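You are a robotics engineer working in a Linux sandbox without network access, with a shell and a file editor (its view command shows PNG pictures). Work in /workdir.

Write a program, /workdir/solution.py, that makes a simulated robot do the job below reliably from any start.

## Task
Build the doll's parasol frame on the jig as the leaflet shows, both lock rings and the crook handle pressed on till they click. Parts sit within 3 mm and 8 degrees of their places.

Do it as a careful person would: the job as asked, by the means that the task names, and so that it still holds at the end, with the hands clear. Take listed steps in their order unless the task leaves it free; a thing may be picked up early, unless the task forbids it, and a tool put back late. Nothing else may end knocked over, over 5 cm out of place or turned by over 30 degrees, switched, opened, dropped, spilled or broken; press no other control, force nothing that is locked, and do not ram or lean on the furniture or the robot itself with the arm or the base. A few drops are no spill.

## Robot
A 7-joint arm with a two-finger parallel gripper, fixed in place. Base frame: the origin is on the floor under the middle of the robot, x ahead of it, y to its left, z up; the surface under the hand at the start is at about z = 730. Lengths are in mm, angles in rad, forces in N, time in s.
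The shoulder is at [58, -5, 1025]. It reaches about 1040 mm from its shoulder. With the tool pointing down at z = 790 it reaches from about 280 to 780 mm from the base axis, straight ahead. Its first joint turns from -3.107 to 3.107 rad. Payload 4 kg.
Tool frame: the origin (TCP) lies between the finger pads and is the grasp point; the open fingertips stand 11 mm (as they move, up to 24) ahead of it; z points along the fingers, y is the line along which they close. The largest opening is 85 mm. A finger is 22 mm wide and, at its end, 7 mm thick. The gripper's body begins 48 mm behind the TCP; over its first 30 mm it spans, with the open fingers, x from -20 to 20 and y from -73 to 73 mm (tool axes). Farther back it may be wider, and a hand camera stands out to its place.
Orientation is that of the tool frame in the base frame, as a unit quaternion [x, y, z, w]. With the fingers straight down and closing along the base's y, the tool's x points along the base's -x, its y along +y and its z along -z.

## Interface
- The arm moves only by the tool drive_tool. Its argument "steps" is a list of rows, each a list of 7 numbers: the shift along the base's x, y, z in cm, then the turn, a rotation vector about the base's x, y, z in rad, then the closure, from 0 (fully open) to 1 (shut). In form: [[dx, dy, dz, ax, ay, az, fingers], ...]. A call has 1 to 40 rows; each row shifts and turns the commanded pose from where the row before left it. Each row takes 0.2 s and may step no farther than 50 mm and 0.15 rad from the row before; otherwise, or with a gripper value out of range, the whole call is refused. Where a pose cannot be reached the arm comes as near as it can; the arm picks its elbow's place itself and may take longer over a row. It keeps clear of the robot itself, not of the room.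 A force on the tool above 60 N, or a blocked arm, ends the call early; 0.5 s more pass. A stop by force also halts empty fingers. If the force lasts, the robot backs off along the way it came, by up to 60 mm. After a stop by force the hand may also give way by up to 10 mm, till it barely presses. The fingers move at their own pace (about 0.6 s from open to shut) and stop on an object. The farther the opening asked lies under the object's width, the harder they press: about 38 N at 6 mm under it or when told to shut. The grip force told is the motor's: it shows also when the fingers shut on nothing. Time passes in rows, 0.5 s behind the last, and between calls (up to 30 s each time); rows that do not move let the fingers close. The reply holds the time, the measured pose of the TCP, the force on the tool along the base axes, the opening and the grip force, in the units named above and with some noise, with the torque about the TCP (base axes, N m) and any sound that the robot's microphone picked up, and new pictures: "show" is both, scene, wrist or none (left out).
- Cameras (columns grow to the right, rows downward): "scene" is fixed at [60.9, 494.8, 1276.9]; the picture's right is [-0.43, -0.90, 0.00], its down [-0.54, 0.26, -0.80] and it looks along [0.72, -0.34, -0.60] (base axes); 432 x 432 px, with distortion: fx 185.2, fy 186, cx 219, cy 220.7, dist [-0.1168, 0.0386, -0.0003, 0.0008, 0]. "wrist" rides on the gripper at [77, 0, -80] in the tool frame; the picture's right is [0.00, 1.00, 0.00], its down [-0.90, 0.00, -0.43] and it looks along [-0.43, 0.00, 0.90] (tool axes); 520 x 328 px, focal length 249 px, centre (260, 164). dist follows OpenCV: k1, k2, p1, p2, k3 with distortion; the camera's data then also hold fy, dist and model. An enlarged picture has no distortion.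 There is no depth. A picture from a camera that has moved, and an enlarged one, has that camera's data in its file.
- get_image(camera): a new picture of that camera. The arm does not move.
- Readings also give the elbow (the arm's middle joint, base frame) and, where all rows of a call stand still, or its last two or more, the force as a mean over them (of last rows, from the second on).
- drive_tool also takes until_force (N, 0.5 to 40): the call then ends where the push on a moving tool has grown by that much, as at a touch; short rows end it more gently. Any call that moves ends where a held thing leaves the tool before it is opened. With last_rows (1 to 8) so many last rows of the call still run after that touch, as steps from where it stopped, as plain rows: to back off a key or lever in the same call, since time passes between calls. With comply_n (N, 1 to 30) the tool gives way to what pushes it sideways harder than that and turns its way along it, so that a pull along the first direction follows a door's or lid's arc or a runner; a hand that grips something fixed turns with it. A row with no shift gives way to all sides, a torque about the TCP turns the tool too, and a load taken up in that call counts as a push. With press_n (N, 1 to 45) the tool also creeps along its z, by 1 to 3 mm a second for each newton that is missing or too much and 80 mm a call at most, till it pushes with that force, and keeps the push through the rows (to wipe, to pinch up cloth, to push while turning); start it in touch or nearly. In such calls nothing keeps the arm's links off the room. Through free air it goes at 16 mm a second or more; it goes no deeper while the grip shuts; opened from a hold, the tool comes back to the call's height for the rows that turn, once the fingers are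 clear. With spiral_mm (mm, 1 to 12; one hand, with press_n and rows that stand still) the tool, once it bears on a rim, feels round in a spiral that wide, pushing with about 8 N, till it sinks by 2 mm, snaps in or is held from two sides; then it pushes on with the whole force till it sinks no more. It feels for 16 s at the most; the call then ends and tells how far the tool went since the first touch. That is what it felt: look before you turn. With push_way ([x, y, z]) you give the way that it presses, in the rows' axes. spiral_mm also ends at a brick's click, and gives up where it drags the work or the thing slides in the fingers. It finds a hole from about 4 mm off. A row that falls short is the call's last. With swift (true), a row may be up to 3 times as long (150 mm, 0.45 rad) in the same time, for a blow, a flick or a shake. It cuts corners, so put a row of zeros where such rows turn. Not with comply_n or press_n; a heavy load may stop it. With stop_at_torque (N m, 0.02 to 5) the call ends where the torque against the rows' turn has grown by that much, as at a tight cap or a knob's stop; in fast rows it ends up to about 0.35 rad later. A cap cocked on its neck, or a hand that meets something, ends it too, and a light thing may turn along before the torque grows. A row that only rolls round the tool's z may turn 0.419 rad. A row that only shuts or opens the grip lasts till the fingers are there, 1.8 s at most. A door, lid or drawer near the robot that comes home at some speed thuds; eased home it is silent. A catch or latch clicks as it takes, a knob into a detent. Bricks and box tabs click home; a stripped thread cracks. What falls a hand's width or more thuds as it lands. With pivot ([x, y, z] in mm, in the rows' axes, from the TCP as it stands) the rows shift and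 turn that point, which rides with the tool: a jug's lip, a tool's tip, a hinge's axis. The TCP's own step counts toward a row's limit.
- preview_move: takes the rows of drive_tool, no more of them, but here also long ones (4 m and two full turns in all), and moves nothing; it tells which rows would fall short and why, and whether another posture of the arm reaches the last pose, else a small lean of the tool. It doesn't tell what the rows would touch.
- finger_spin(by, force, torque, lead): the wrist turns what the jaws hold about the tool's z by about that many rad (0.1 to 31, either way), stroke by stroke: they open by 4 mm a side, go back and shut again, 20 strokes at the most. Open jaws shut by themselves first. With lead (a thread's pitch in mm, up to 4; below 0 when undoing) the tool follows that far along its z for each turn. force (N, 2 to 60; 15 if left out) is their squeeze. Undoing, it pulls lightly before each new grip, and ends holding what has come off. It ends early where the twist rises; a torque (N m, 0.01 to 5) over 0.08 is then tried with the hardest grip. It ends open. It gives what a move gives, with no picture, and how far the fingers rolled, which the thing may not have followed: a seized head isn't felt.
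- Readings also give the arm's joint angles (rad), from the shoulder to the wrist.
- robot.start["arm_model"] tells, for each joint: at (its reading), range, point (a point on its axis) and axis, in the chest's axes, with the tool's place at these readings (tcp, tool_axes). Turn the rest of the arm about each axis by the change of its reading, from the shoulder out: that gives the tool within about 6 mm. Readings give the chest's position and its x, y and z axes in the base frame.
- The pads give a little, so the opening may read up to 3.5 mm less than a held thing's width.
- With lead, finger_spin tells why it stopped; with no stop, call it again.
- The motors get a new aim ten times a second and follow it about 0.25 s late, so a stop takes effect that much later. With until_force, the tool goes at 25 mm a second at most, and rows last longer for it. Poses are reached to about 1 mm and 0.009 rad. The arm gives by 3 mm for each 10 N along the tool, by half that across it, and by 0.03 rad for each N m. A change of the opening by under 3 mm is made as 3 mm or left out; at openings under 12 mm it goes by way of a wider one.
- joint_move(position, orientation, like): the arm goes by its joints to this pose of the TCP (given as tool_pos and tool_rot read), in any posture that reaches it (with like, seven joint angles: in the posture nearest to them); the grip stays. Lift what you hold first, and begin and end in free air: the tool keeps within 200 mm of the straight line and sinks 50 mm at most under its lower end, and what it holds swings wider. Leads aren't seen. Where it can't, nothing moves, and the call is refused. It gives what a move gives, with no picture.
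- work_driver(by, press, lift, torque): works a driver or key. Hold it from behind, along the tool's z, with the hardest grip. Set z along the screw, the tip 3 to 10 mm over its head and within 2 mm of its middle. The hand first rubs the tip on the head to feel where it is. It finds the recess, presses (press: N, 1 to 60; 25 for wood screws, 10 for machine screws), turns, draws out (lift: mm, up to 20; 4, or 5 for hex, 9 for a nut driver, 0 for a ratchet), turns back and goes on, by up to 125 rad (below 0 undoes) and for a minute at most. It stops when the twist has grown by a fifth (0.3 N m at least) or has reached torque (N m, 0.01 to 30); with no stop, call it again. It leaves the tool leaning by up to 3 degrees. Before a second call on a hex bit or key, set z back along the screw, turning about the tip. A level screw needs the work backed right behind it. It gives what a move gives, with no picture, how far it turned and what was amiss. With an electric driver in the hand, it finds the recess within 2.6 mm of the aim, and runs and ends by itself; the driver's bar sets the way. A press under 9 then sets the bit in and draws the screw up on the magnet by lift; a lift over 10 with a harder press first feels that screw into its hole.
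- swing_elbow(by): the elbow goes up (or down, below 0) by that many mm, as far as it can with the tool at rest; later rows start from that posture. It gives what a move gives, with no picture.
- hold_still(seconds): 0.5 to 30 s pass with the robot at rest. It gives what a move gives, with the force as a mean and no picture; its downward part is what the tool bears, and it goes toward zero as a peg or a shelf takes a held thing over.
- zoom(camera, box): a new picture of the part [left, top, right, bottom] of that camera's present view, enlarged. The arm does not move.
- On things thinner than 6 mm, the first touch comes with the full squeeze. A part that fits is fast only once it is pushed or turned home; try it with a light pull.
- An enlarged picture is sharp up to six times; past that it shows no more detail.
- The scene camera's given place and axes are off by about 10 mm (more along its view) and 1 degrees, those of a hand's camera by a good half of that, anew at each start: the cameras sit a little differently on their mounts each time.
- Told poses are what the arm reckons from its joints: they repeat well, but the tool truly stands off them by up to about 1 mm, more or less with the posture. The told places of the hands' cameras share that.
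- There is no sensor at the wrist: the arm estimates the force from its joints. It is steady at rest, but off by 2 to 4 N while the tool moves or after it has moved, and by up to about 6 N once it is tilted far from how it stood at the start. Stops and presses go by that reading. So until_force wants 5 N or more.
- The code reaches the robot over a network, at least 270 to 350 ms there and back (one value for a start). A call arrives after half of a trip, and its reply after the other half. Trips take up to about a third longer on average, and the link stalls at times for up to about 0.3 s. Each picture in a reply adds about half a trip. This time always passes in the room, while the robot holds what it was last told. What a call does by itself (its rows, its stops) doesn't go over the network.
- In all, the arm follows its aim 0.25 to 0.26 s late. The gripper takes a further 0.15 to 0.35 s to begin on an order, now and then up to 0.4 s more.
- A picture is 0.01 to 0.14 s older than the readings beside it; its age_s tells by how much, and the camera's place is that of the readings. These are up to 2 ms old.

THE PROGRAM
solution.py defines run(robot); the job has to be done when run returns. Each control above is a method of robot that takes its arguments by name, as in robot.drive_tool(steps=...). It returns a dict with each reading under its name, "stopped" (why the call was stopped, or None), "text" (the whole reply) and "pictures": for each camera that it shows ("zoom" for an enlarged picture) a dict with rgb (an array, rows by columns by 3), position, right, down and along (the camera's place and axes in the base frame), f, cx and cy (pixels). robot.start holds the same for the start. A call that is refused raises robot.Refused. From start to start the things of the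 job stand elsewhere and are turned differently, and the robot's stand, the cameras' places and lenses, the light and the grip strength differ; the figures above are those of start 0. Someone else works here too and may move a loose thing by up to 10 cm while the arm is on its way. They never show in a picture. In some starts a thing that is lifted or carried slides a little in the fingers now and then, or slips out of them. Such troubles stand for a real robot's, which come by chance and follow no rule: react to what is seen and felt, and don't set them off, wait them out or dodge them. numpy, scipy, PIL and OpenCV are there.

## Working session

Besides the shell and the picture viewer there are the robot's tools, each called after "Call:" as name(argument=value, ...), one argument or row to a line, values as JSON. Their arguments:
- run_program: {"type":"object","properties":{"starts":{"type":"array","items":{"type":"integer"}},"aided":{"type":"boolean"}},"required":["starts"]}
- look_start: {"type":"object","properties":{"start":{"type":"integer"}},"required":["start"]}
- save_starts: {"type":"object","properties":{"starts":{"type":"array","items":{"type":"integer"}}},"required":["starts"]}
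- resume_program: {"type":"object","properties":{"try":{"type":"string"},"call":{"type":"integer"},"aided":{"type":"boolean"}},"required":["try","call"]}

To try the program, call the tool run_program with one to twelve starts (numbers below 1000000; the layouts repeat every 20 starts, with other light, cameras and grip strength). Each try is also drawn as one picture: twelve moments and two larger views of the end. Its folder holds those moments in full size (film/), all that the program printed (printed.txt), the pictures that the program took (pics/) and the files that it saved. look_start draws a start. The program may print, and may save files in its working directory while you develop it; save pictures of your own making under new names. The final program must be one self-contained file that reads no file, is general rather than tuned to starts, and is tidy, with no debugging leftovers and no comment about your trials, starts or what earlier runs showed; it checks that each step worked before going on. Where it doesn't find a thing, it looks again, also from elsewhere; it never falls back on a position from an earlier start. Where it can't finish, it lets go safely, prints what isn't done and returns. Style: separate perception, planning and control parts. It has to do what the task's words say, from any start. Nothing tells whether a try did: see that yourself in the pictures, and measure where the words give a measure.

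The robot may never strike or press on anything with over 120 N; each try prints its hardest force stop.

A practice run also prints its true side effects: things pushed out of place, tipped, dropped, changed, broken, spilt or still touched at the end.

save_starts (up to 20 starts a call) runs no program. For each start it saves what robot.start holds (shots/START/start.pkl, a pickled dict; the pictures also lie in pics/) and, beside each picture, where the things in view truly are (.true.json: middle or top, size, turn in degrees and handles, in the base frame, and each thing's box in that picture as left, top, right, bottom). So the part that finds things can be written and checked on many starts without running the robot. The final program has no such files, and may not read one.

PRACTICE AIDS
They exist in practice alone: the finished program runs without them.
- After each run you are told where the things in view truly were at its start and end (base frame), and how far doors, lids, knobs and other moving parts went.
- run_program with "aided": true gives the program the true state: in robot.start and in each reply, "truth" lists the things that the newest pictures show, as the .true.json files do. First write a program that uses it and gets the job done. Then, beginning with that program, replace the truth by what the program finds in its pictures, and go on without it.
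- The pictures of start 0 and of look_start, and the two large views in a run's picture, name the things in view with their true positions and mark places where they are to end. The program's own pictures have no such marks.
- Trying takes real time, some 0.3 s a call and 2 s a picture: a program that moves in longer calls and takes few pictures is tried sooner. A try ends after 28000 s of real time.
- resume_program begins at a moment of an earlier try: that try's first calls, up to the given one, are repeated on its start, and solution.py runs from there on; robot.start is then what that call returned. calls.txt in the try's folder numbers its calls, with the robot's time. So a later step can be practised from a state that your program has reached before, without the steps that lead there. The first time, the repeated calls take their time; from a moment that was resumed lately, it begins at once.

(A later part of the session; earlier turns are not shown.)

```bash
cd /workdir; cat src/00_geometry.py src/10_models.py
```

```text
"""Builds the doll's parasol frame on its jig.

The file has five parts: geometry, models of the things, perception, planning and control;
the job at its end puts them together. Lengths are in mm, angles in rad, forces in N.
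Poses are 4 x 4 matrices in the base frame unless their name says otherwise.
"""
import contextlib
import functools
import itertools
import re
from dataclasses import dataclass, field, replace

import cv2
import numpy as np
from scipy.ndimage import map_coordinates
from scipy.spatial import ConvexHull, KDTree
from scipy.spatial.transform import Rotation

# ======================================================================================
# Geometry
# ======================================================================================

DEG = np.pi / 180
SIXTH = np.pi / 3
UP = np.array([0.0, 0.0, 1.0])


def shift(x=0.0, y=0.0, z=0.0):
    pose = np.eye(4)
    pose[:3, 3] = x, y, z
    return pose


def turn(vector):
    pose = np.eye(4)
    pose[:3, :3] = cv2.Rodrigues(np.asarray(vector, float))[0]
    return pose


def turn_x(angle):
    return turn([angle, 0, 0])


def turn_y(angle):
    return turn([0, angle, 0])


def turn_z(angle):
    return turn([0, 0, angle])


def inverse(pose):
    result = np.eye(4)
    result[:3, :3] = pose[:3, :3].T
    result[:3, 3] = -pose[:3, :3].T @ pose[:3, 3]
    return result


def apply(pose, points):
    return np.asarray(points, float) @ pose[:3, :3].T + pose[:3, 3]


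def rotation_vector(matrix):
    return Rotation.from_matrix(matrix[:3, :3]).as_rotvec()


def nudged(pose, twist):
    """The pose moved along and turned about its own axes."""
    return pose @ shift(*twist[:3]) @ turn(twist[3:])


def twist_between(start, end):
    step = inverse(start) @ end
    return np.r_[step[:3, 3], rotation_vector(step)]


def gap(first, second):
    """Distance and angle between two poses."""
    twist = twist_between(first, second)
    return norm(twist[:3]), norm(twist[3:])


def raised(pose, height):
    return shift(z=height) @ pose


def norm(vectors):
    return np.linalg.norm(vectors, axis=-1)


def unit(vectors):
    return vectors / np.maximum(norm(vectors), 1e-9)[..., None]


def wrap(angle, period=2 * np.pi):
    return (angle + period / 2) % period - period / 2


def bearing(vector):
    return np.arctan2(vector[1], vector[0])


def heading(angle):
    return np.array([np.cos(angle), np.sin(angle), 0.0])


def yaw_of(pose):
    return bearing(pose[:3, 0])


def tilt_of(pose):
    return np.arccos(np.clip(pose[2, 2], -1, 1))


def level_pose(place, yaw):
    return shift(*place) @ turn_z(yaw)


def swing(start, end):
    """The shortest turn that takes one direction to another."""
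    axis = np.cross(start, end)
    if norm(axis) < 1e-9:
        axis = 1e-12 * np.cross(start, [0.6, 0.64, 0.48])
    return turn(axis / norm(axis) * np.arctan2(norm(axis), start @ end))


def circle(radius, z=0.0, count=48, phase=0.0):
    angles = phase + np.arange(count) * 2 * np.pi / count
    return np.c_[radius * np.cos(angles), radius * np.sin(angles), np.full(count, z)]


def rounded(corners, radius, steps=4):
    """A convex counter-clockwise outline with its corners rounded."""
    corners, outline = np.asarray(corners, float), []
    for before, corner, after in zip(np.roll(corners, 1, 0), corners, np.roll(corners, -1, 0)):
        first = bearing(corner - before) - np.pi / 2
        sweep = wrap(bearing(after - corner) - np.pi / 2 - first)
        centre = corner - heading(first + sweep / 2)[:2] * radius / np.cos(sweep / 2)
        outline += [centre + radius * heading(first + sweep * k / steps)[:2] for k in range(steps + 1)]
    return np.array(outline)


def rectangle(half_x, half_y):
    return np.array([[half_x, -half_y], [half_x, half_y], [-half_x, half_y], [-half_x, -half_y]], float)


def zero_line(grid, values):
    """The segments along which a value, given at the points of a grid, is zero."""
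    both = np.dstack([grid, values + 1e-9])
    starts = np.stack([both[:-1, :-1], both[:-1, 1:], both[1:, 1:], both[1:, :-1]], 2).reshape(-1, 4, 4)
    ends = np.roll(starts, -1, 1)
    crossed = starts[..., 3] * ends[..., 3] < 0
    starts, ends = starts[crossed], ends[crossed]
    return (starts + (ends - starts) * starts[:, 3:] / (starts[:, 3:] - ends[:, 3:]))[:, :3].reshape(-1, 2, 3)


class Shape:
    """A rigid thing: its sharp edges, its round sides and the convex solids that fill it."""

    def __init__(self):
        self.edges = np.zeros((0, 2, 3))
        self.barrels = np.zeros((0, 8))
        self.bends = []
        self.solids = []
        self._packed = None

    def loop(self, points):
        self.edges = np.concatenate([self.edges, np.stack([points, np.roll(points, -1, 0)], 1)])
        return self

    def solid(self, points, edges=True):
        """Adds the convex hull of the points."""
        points = np.asarray(points, float)
        hull = ConvexHull(points)
        _, distinct = np.unique(np.round(hull.equations, 3) + 0.0, axis=0, return_index=True)
        self.solids.append((hull.equations[distinct], points[hull.vertices]))
        if edges:
            pairs = {tuple(sorted(np.delete(face, k)))
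                     for face, plane, neighbours in zip(hull.simplices, hull.equations, hull.neighbors)
                     for k, other in enumerate(neighbours) if plane[:3] @ hull.equations[other, :3] < 0.93}
            self.edges = np.concatenate([self.edges, points[np.array(sorted(pairs))]])
        return self

    def prism(self, outline, bottom, top, edges=True):
        return self.solid([[x, y, z] for z in (bottom, top) for x, y in np.asarray(outline)[:, :2]], edges)

    def box(self, xs, ys, zs, edges=True):
        return self.solid(list(itertools.product(xs, ys, zs)), edges)

    def barrel(self, start, end, radius, end_radius=None):
        """Adds a round side, whose outline depends on where it is seen from."""
        row = np.r_[start, end, radius, radius if end_radius is None else end_radius]
        self.barrels = np.vstack([self.barrels, row])
        return self

    def bend(self, sections, radius):
        """Adds a bent tube through the origins of these poses, along their z axes."""
        rings = np.array([apply(pose, circle(radius, 0, 24)[np.arange(25) % 24]) for pose in sections])
        self.bends.append((rings, np.array(sections)[:, None, :3, 3]))
        for start, end in zip(sections[::2], sections[2::2]):
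            self.solid(np.vstack([apply(pose, circle(radius - 0.2, 0, 8)) for pose in (start, end)]), False)
        return self

    def turned(self, profile, bore=()):
        """Adds a body of revolution about z; profile and bore list (radius, z) from below."""
        for radius, z in (*profile, *bore):
            self.loop(circle(radius, z))
        for (r0, z0), (r1, z1) in zip(profile, profile[1:]):
            if z1 - z0 > 2:
                self.barrel([0, 0, z0], [0, 0, z1], r0, r1)
        if not bore:
            return self.solid(np.vstack([circle(r, z, 12) for r, z in profile]), False)
        for k in range(8):
            ring = [circle(r, z, 16)[[2 * k, 2 * k + 1, (2 * k + 2) % 16]] for r, z in profile]
            ring += [circle(r / np.cos(np.pi / 8), z, 8)[[k, (k + 1) % 8]] for r, z in bore]
            self.solid(np.vstack(ring), False)
        return self

    def add(self, other, pose):
        self.edges = np.concatenate([self.edges, apply(pose, other.edges)])
        ends = [apply(pose, other.barrels[:, k:k + 3]) for k in (0, 3)]
        self.barrels = np.vstack([self.barrels, np.c_[ends[0], ends[1], other.barrels[:, 6:]]])
        self.bends += [(apply(pose, rings), apply(pose, spine)) for rings, spine in other.bends]
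        self.solids += [(planes @ inverse(pose), apply(pose, corners)) for planes, corners in other.solids]
        return self

    def outline(self, eye):
        """All edges, with the sides of the barrels and the bends as they are seen from the eye."""
        start, end, radii = self.barrels[:, :3], self.barrels[:, 3:6], self.barrels[:, 6:]
        axis = unit(end - start)
        towards = eye - start
        towards = towards - axis * np.sum(towards * axis, 1, keepdims=True)
        cosine = np.minimum(radii[:, 0] / np.maximum(norm(towards), 1e-6), 1)[:, None]
        front, side = unit(towards) * cosine, np.cross(axis, unit(towards)) * np.sqrt(1 - cosine ** 2)
        sides = [np.stack([start + out * radii[:, :1], end + out * radii[:, 1:]], 1)
                 for out in (front + side, front - side)]
        contours = [zero_line(rings, np.sum((rings - spine) * (eye - rings), 2)) for rings, spine in self.bends]
        return np.concatenate([self.edges, *sides, *contours])

    @property
    def corners(self):
        return np.vstack([corners for _, corners in self.solids])

    @property
    def spheres(self):
        """Middles and radii of spheres round the solids."""
        if self._packed is None:
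            middles = np.array([(c.min(0) + c.max(0)) / 2 for _, c in self.solids])
            self._packed = middles, np.array([norm(c - m).max() for (_, c), m in zip(self.solids, middles)])
        return self._packed

    def hides(self, points, eye, margin=-0.12):
        """Which of the points this shape, grown by the margin, hides from the eye."""
        hidden = np.zeros(len(points), bool)
        if not self.solids or not len(points):
            return hidden
        rays = eye - points
        middles, radii = self.spheres
        offsets = middles[:, None] - points
        along = np.clip(np.sum(offsets * rays, 2) / np.sum(rays * rays, 1), 0, 1)
        near = norm(offsets - along[..., None] * rays) < radii[:, None] + max(margin, 0)
        for k in np.flatnonzero(near.any(1)):
            which = np.flatnonzero(near[k] & ~hidden)
            planes = self.solids[k][0]
            height = points[which] @ planes[:, :3].T + planes[:, 3] - margin
            rate = rays[which] @ planes[:, :3].T
            crossing = -height / np.where(np.abs(rate) < 1e-9, 1e-9, rate)
            enter = np.where(rate <= -1e-9, crossing, 0).max(1, initial=0)
            leave = np.where(rate > -1e-9, crossing, 1).min(1, initial=1)
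            hidden[which] = enter < leave
        return hidden

    def clearance(self, points, limit):
        """For each point, a lower bound of its distance from the shape, up to the limit."""
        result = np.full(len(points), float(limit))
        middles, radii = self.spheres
        near = norm(middles[:, None] - points) < radii[:, None] + limit
        for k in np.flatnonzero(near.any(1)):
            planes, which = self.solids[k][0], np.flatnonzero(near[k])
            result[which] = np.minimum(result[which], (points[which] @ planes[:, :3].T + planes[:, 3]).max(1))
        return result


# ======================================================================================
# Models of the things and of the hand
# ======================================================================================

TABLE_Z = 730.0
SLAB_TOP = 12.0
LANES = (-85, -51, -17, 17, 51, 85)
STICK_TOP = 200.0
PIN_RADIUS = 16.1
MAX_OPENING = 85.0


def jig_shape():
    """Origin under the stick on the table, x towards a fork."""
    jig = Shape().prism(rounded(circle(165, 0, 6)[:, :2], 20), 0, 16)
    jig.turned([(49.9, 16), (49.9, 26), (47.9, 28)]).turned([(9.5, 28), (9.5, 34)])
    jig.solid(np.vstack([circle(r, z, 6, SIXTH / 2) for r, z in ((5.2, 34), (5.2, 168), (4.2, 170))]))
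    jig.turned([(3.03, 170), (3.03, 198.85), (1.9, STICK_TOP)])
    fork = Shape().box((128, 140), (-11, 11), (16, 40))
    for side in (1, -1):
        fork.solid([(x, side * y, z) for x in (128, 140) for y, z in ((3.1, 40), (11, 40), (11, 49), (5.7, 49))])
    for k in range(6):
        jig.add(fork, turn_z(k * SIXTH))
    return jig


def hub_shape(top):
    """The notch or the runner: origin in the middle of the underside, x along a slot."""
    mirror = turn_z(SIXTH) @ np.diag([1, -1, 1, 1.0])
    ridge = heading(SIXTH / 2)

    def both_sides(points):
        return np.vstack([points, apply(mirror, points)])

    def at(radius, z):
        return radius * ridge + [0, 0, z]

    sector = Shape().solid(both_sides([(x, 3.17, z) for x in (9.2, 25.03) for z in (0, 9)]
                                      + [at(25.45, 0), at(25.45, 9)]), False)
    lip = Shape().solid([(x, 3.17, z) for x in (19.2, 25.03) for z in (9, 12)] + [(20.15, 4.36, 14.5), (24.7, 4.36, 14.5)]
                        + [at(22.17, 9), at(22.17, 12), at(23.27, 14.5), at(25.45, 9), at(25.45, 14.5)], False)
    lines = [[(10, 3.17, 0), (25.03, 3.17, 0), at(25.45, 0), at(25.45, 14.5), (24.7, 4.36, 14.5), (20.15, 4.36, 14.5),
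              at(23.27, 14.5)],
             [(25.03, 3.17, 0), (25.03, 3.17, 12), (24.7, 4.36, 14.5)],
             [(10, 3.17, 9), (19.2, 3.17, 9), at(22.17, 9)],
             [(19.2, 3.17, 9), (19.2, 3.17, 12), (25.03, 3.17, 12)],
             [(19.2, 3.17, 12), (20.15, 4.36, 14.5)]]
    lip.edges = np.array([pair for line in lines for pair in zip(line, line[1:])], float)
    sector.add(lip, np.eye(4)).add(lip, mirror)
    hub = Shape().turned([(10.5, 0), (10.5, top - 1), (9.5, top)])
    hub.loop(circle(5.48, top, 6, SIXTH / 2)).loop(circle(5.48, 0, 6, SIXTH / 2))
    for k in range(6):
        hub.add(sector, turn_z(k * SIXTH))
    return hub


def tube_shape(radius, height, bevel, bore, lead_in):
    """A ring that is the same either way up: origin in the middle of the underside."""
    return Shape().turned([(radius - bevel, 0), (radius, bevel), (radius, height - bevel), (radius - bevel, height)],
                          [(bore + lead_in, 0), (bore, lead_in), (bore, height - lead_in), (bore + lead_in, height)])


def cup_shape():
    """Origin in the middle of the open underside."""
    cup = Shape().turned([(14.6, 0), (15, 0.4), (15, 9.3), (15, 11.75), (14.05, 13)], [(12.45, 0), (12.45, 10)])
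    return cup.loop(circle(3.35, 13)).loop(circle(3.85, 10)).solid(np.vstack([circle(13.9, z, 12) for z in (10, 13)]), False)


def crook_shape():
    """Origin in the middle of the socket's mouth, the hook towards x."""
    sections = [shift(18, 0, 41) @ turn_y(angle) @ shift(-18) for angle in np.linspace(0, 3.45, 25)]
    crook = Shape().turned([(6.5, 0), (6.5, 16.6), (6.5, 41.1)]).bend(sections, 6.4)
    return crook.loop(apply(sections[-1], circle(6.4)))


def rod_shape(near, far, half_width, half_height, bevel):
    """A rib's or stretcher's bar and cross pin: origin in the pin, x along the bar."""
    profile = [(x, side * z) for side in (1, -1) for x, z in (
        (near, half_height - bevel), (near + bevel, half_height), (far - bevel, half_height), (far, half_height - bevel))]
    rod = Shape().solid([(x, y, z) for x, z in profile for y in (-half_width, half_width)])
    return rod.add(Shape().turned([(1.5, -6.2), (1.5, 6.2)]), turn_x(np.pi / 2))


def rib_shape():
    rib = rod_shape(-4, 148.7, 2.5, 3.85, 2.4)
    for side in (1, -1):
        section = ((2.5, -3), (3.85, -3), (5.87, 12.1), (4.55, 12.1), (2.5, 3.85))
        rib.solid([(x, side * y, z) for x in (63.85, 80) for y, z in section])
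    return rib


def slab_shape(half_x, half_y):
    return Shape().prism(rounded(rectangle(half_x, half_y), 8, 3), 0, SLAB_TOP)


def board_shape():
    """Origin under the middle, y from the hubs' pegs to the crook's socket."""
    board = slab_shape(85, 145)
    board.add(Shape().turned([(13.2, 12), (13.2, 26)], [(7.1, 12), (7.1, 26)]), shift(30, 105))
    board.add(Shape().turned([(21, 12), (21, 15)], [(15.8, 12), (15.8, 15)]), shift(42, 35))
    for x in (-42, 42):
        board.add(Shape().turned([(4, 12), (4, 21), (3, 22)]), shift(x, -105))
        board.add(Shape().turned([(14, 12), (14, 18)]).turned([(9.5, 18), (9.5, 23)]), shift(x, -35))
    board.add(Shape().turned([(4.5, 12), (4.5, 22)]), shift(-42, 35))
    return board.add(Shape().turned([(7, 12), (7, 16)]).turned([(2.5, 16), (2.5, 22)]), shift(-42, 105))


def rack_shape():
    """Origin under the middle, x along the rods from pin to tip."""
    rack = slab_shape(150, 107.5)
    for x in (-112, -68, -10, 105.3):
        rack.box((x - 4, x + 4), (-100, 100), (12, 22))
        for lane, side in itertools.product(LANES, (1, -1)):
            rack.box((x - 4, x + 4), (lane + side * 3.6, lane + side * 7.4), (22, 26))
    return rack


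def leaflet_shape():
    """Origin in the middle of the sheet's lower edge, x towards its back."""
    sheet = np.array([[0, -210, 0], [145, -210, 265], [145, 210, 265], [0, 210, 0]], float)
    return Shape().loop(sheet).solid(np.vstack([sheet, [[193, -210, 0], [193, 210, 0]]]), False)


def fingertip(opening):
    """How far the fingertips stand ahead of the TCP."""
    return np.sqrt(57.15 ** 2 - (opening / 2 - 5.3) ** 2) - 32.45


@functools.cache
def pads_shape(opening):
    pads, tip, half = Shape(), fingertip(opening), opening / 2
    for side in (1, -1):
        pads.box((-11, 11), (side * half, side * (half + 6.6)), (tip - 37.5, tip))
        pads.box((-8, 8), (side * (half + 6), side * (half + 13.5)), (tip - 40, tip - 6), False)
    return pads


@functools.cache
def links_shape(opening):
    """The fingers behind their pads, the gripper's body and the wrist, in the tool frame."""
    hand, tip, half = Shape(), fingertip(opening), opening / 2
    for side in (1, -1):
        links = ((half, tip - 36), (half + 17, tip - 36), (half + 31, tip - 50), (62 + 0.13 * opening, -62 - 0.33 * opening),
                 (30, -100), (5, -80))
        hand.solid([(x, side * y, z) for x in (-19.5, 19.5) for y, z in links], False)
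    hand.box((-20, 20), (-25, 25), (-100, -48), False).box((-55, -30), (-18, 18), (-119, -81), False)
    return hand.solid(np.vstack([circle(r, z, 10) for r, z in ((39, -99), (39, -230), (50, -280), (50, -350))]), False)


@functools.cache
def bulk_shape(opening):
    """All of the hand but the pads, with its cameras."""
    hand = Shape().add(links_shape(opening), np.eye(4)).box((35, 82), (-46, 46), (-165, -130), False)
    bracket = ((84, -80), (99, -99), (80, -113), (60, -92), (37, -124), (37, -112))
    return hand.solid([(x, y, z) for y in (-16, 16) for x, z in bracket], False)


def tool_axes(side, lean=0.0):
    """The tool pointing down with its camera towards the bearing `side`, and leaning over to it."""
    return turn_z(side) @ turn_x(np.pi) @ turn_y(-lean)


@dataclass(eq=False)
class Body:
    """A shape at a pose. In a fit it may stray from that pose by `slack`, along and about its axes."""
    shape: Shape
    pose: np.ndarray
    slack: tuple = (0,) * 6
    in_hand: bool = False
    score: float = 0.0
    evidence: float = 0.0


@dataclass(eq=False)
class Grip:
    """The tool's pose in a part's frame. A part that is gripped askew may settle into another grip.
    Within `sink` of this pose the fingertips may touch what the part lies on; they are sent so much deeper.
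    A grip that isn't firm would slide if the part were pressed home with it."""
    pose: np.ndarray
    width: float
    cost: float
    play: float = 12.0
    settled: "Grip" = None
    sink: float = 0.0
    firm: bool = True

    @property
    def opening(self):
        return max(self.width + self.play, 12.5)

    def moved(self, before=np.eye(4), after=np.eye(4), cost=0.0):
        return replace(self, pose=before @ self.pose @ after, cost=self.cost + cost,
                       settled=self.settled and self.settled.moved(before, after))


def pinch(width, lean, x, z, cost, play=12.0):
    """The grip, closing along y, that has the pads' lowest corners at x and z."""
    pose = shift(x, 0, z) @ tool_axes(0, lean) @ shift(-11 if lean >= 0 else 11, 0, -fingertip(width))
    return Grip(pose, width, cost, play)


def round_grips(width, floor, top, cost=0.0):
    """Grips across a round side that reaches from floor to top; leaning ones let the stick pass the hand."""
    grips = []
    central = ((0, 11), (15, 6), (25, 2), (32, 1), (38, 1), (44, 1), (45, 3), (45, 8))
    for lean, x in (*central, (0, 18), (0, 4), (10, 15), (22, 14)):
        covered = top - floor - x * np.tan(lean * DEG)
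        if covered > 3:
            grips.append(pinch(width, lean * DEG, x, floor, cost + 6 / covered + (lean / 40) ** 2 + 3 * ((lean, x) not in central)))
    return grips


def side_grips(width, z, leans, cost):
    """Grips across a round side at z that keep the pads off a floor on which that side lies."""
    grips = []
    for lean in np.array(leans) * DEG:
        depth = min((width / 2 - 0.9 - 11 * abs(np.cos(lean))) / np.sin(lean), 6)
        grips.append(Grip(shift(z=z) @ tool_axes(0, lean) @ shift(z=depth - fingertip(width)), width, cost))
    return with_reversed(grips, 0.3)


def with_flipped(grips, height):
    """Adds the grips that take the part from its other end."""
    return grips + [grip.moved(shift(z=height) @ turn_x(np.pi), cost=1) for grip in grips]


def with_reversed(grips, cost):
    """Adds the same grips with the camera on the other side."""
    return grips + [grip.moved(after=turn_z(np.pi), cost=cost) for grip in grips]


def crook_grips():
    """Grips over the hook, best with the camera on the side where it sees the socket, and across the shaft from any side."""
    over = [pinch(13, lean * DEG, x, 33, 2 + abs(lean) / 30) for lean, x in ((0, 15), (15, 9), (-15, -7), (30, 3), (-30, -3))]
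    over += [over[0].moved(shift(18, 0, 41) @ turn_y(angle * DEG) @ shift(-18, 0, -41), cost=4) for angle in (-90, -45, 45, 90)]
    slanting = [pinch(13, lean * DEG, 22 * np.cos(lean * DEG) - 5.6, 2, 2) for lean in (45, 52)]
    across = [replace(grip, firm=False) for grip in with_reversed(slanting, 0.3) + side_grips(13, 13, (70, 90, 110), 4)]
    return with_reversed(over, -2.3) + [grip.moved(turn_z(spin)) for grip in across for spin in np.arange(0, 360, 15) * DEG]


# Colours are ranges of brightness, hue (degrees, from yellow towards red) and chroma; see View.tint.
TABLE_TOP = ((-0.5, 0.25), (-53, -32), (0.12, 0.19))
WOOD = ((-1.0, 0.3), (28, 38), (0.33, 0.48))
BAMBOO = ((-0.9, 0.5), (15, 23), (0.32, 0.6))
BLUE = ((-0.8, 0.0), (-143, -127), (0.2, 0.35))
WHITE = ((0.2, 0.8), (-180, 180), (0, 0.07))
BLACK = ((-2.5, -0.7), (-180, 180), (0, 0.12))
GREEN = ((-1.7, -0.4), (-64, -44), (0.35, 0.85))
GOLD = ((-1.2, 0.5), (5, 18), (0.7, 1.8))
RED = ((-1.3, 0.0), (68, 96), (0.6, 1.4))
BROWN = ((-1.4, -0.45), (39, 60), (0.3, 0.7))


@dataclass(eq=False)
class Kind:
    """A kind of part. It looks the same after each of so many turns (0: after any), and perhaps flipped over.
    A view of it agrees with its model by `agreement` at least; see judge."""
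    name: str
    shape: Shape
    colour: tuple
    grips: list
    turns: int = 1
    flip_height: float = None
    agreement: float = 0.68

    def twins(self):
        """The poses in which the part looks the same."""
        count = self.turns or 24
        flips = [np.eye(4)] + ([] if self.flip_height is None else [shift(z=self.flip_height) @ turn_x(np.pi)])
        return [flip @ turn_z(2 * np.pi * k / count) for flip in flips for k in range(count)]

    def with_twins(self, poses):
        return [pose @ twin for pose in poses for twin in self.twins[::1 if self.turns else 2]]

    def middle(self):
        return (self.shape.corners.min(0) + self.shape.corners.max(0)) / 2

    def radius(self):
        return norm(self.shape.corners - self.middle).max()

    def paint(self):
        """The part's colours, each with points that show it and with its weight."""
        return [(self.colour, np.array([corners.mean(0) for _, corners in self.shape.solids]), 1.0)]

    @property
    def marks(self):
        """The points to look at."""
        return self.middle[None]

    def grips_at(self, pose):
        return self.grips

    def resting(self, pose):
        """The part turned as in the pose, with its middle over the origin and its lowest point at z = 0."""
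        pose = shift(*-apply(pose, self.middle)) @ pose
        return raised(pose, -apply(pose, self.shape.corners)[:, 2].min())

    def lies(self):
        """The distinct ways in which the part may lie or lean."""
        ups, symmetries = [], np.array(self.twins)[:, :3, :3]
        for tilt, spin in itertools.product(np.arange(0, 181, 15) * DEG, np.arange(0, 360, 15) * DEG):
            up = np.sin(tilt) * heading(spin) + np.cos(tilt) * UP
            if all((symmetries @ up @ other).max() < np.cos(9 * DEG) for other in ups):
                ups.append(up)
        return [pose for pose in (self.resting(swing(up, UP)) for up in ups) if apply(pose, self.middle)[2] < 35]


@dataclass(eq=False)
class Rod(Kind):
    """A rib or a stretcher: its bar's tip and section, where it is best gripped, at which leans, and its brass."""
    tip: float = 0.0
    section: tuple = ()
    holds: tuple = ()
    leans: tuple = ()
    brass: tuple = ()

    def paint(self):
        return [(self.colour, np.linspace([2, 0, 0], [self.tip - 2, 0, 0], 24), 0.7), (GOLD, np.array(self.brass), 0.3)]

    @property
    def marks(self):
        return np.array([[0, 0, 0], [self.tip, 0, 0]])

    def grips_at(self, pose):
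        """Grips across the faces that are nearest to upright, with the pads flat on them or nearer to upright."""
        roll, grips = np.arctan2(-pose[2, 1], pose[2, 2]), []
        for quarter in range(4):
            askew = wrap(roll - quarter * np.pi / 2)
            shares = (0,) if abs(askew) < 3 * DEG else (0, 1) if abs(askew) < 14 * DEG else (0, 0.5, 1)
            for share, x, lean, under in itertools.product(shares, self.holds, self.leans, (4, 0, -1)):
                if abs(askew) < 55 * DEG:
                    grips.append(self._grip(quarter, share * askew, x, lean * DEG, under))
        return with_reversed(grips, 1.5)

    def _grip(self, quarter, askew, x, lean, under):
        across, upright = self.section[::-1] if quarter % 2 else self.section
        cosine, sine = np.cos(askew), abs(np.sin(askew))
        cost = min(abs(x - self.holds[0]) / 20, 1.2) + 1.5 * max(1 - under, 0) + 5 * sine + (quarter % 2) * abs(lean) / 0.3
        flat = pinch(across, lean, x + np.copysign(11, lean), -(upright * cosine + across * sine) / 2 - under, cost,
                     7.0 if quarter % 2 else 12.0).moved(turn_x(quarter * np.pi / 2))
        return Grip(turn_x(askew) @ flat.pose, across * cosine + upright * sine, cost, flat.play, flat if askew else None,
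                    1.5 * (under <= 0))


PIN_ENDS = ((0, 4.6, 0), (0, -4.6, 0))
LYING = (60, 75, 90)
HUB_RIM_GRIPS = with_flipped(round_grips(50.1, 1.5, 12, 0.8) + side_grips(50.1, 7, LYING, 4), 14.5)
NOTCH = Kind("notch", hub_shape(24), BLACK, round_grips(21, 15.5, 23) + HUB_RIM_GRIPS, 6)
RUNNER = Kind("runner", hub_shape(44), GREEN, round_grips(21, 22, 43) + side_grips(21, 33, LYING, 4) + HUB_RIM_GRIPS, 6)
RING = Kind("lock ring", tube_shape(25, 8, 1, 10.75, 1.4), WHITE, round_grips(50, 1.2, 7) + side_grips(50, 4, LYING, 4), 0, 8)
SLEEVE = Kind("sleeve", tube_shape(8.8, 22, 0.5, 5.35, 1.15), GOLD, round_grips(17.6, 4, 21.5) + side_grips(17.6, 13, LYING, 4), 0, 22)
CUP = Kind("tip cup", cup_shape(), GOLD,
           with_flipped(round_grips(30, 1.5, 12.5) + side_grips(30, 6.5, LYING, 4), 13) + round_grips(30, 4, 12.5), 0)
COLLAR = Kind("collar", tube_shape(8.95, 11, 2.2, 3.3, 1.05), RED, round_grips(17.8, 1.2, 8.8) + side_grips(17.8, 5.5, LYING, 4), 0, 11, 0.6)
CROOK = Kind("crook handle", crook_shape(), BROWN, crook_grips(), agreement=0.6)
RIB = Rod("rib", rib_shape(), BAMBOO, [], 1, None, 0.72, 148.7, (5, 7.7), (50, 44, 22, 100, 120, 141), (8, 4, 0, -12, -22, -32, -42),
          (*PIN_ENDS, *((x, y, 8.5) for x in (68, 76) for y in (-4.6, 4.6))))
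STRETCHER = Rod("stretcher", rod_shape(-3, 86.2, 1.95, 2.9, 1.8), RED, [], 1, 0, 0.72, 86.2, (3.9, 5.8), (47, 43, 39, 20, 62, 79),
                (-20, -25, -15, -32, 0, 12), PIN_ENDS)


@dataclass(eq=False)
class Part(Body):
    kind: Kind = None
    stray: bool = False

    @property
    def middle(self):
        return apply(self.pose, self.kind.middle)


@dataclass(eq=False)
class Fixture:
    """A thing that stands on the table: the level and the outline of its coloured patch, how many times that
    outline repeats in a turn, and the parts that the fixture holds at first."""
    name: str
    shape: Shape
    colour: tuple
    level: float
    patch: np.ndarray
    turns: int
    holds: list = field(default_factory=list)


JIG = Fixture("jig", jig_shape(), BLUE, 16, circle(165, 0, 6), 6)
LEAFLET = Fixture("leaflet", leaflet_shape(), WHITE, 0, np.c_[rectangle(15, 210) + [15, 0], np.zeros(4)], 1)
BOARD = Fixture("board", board_shape(), WOOD, SLAB_TOP, np.c_[rectangle(85, 145), np.zeros(4)], 2,
                [(RING, shift(-42, -35, 18)), (RING, shift(42, -35, 18)), (SLEEVE, shift(-42, 35, 12)),
                 (COLLAR, shift(-42, 105, 16)), (CROOK, shift(29.8, 105, 12.4) @ turn_y(3.7 * DEG))])
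RACK = Fixture("rack", rack_shape(), WOOD, SLAB_TOP, np.c_[rectangle(150, 107.5), np.zeros(4)], 2,
               [(kind, shift(x, lane, z)) for kind, x, z in ((RIB, -25, 25.85), (STRETCHER, -132, 24.9)) for lane in LANES])
FIXTURES = (JIG, BOARD, RACK, LEAFLET)
```

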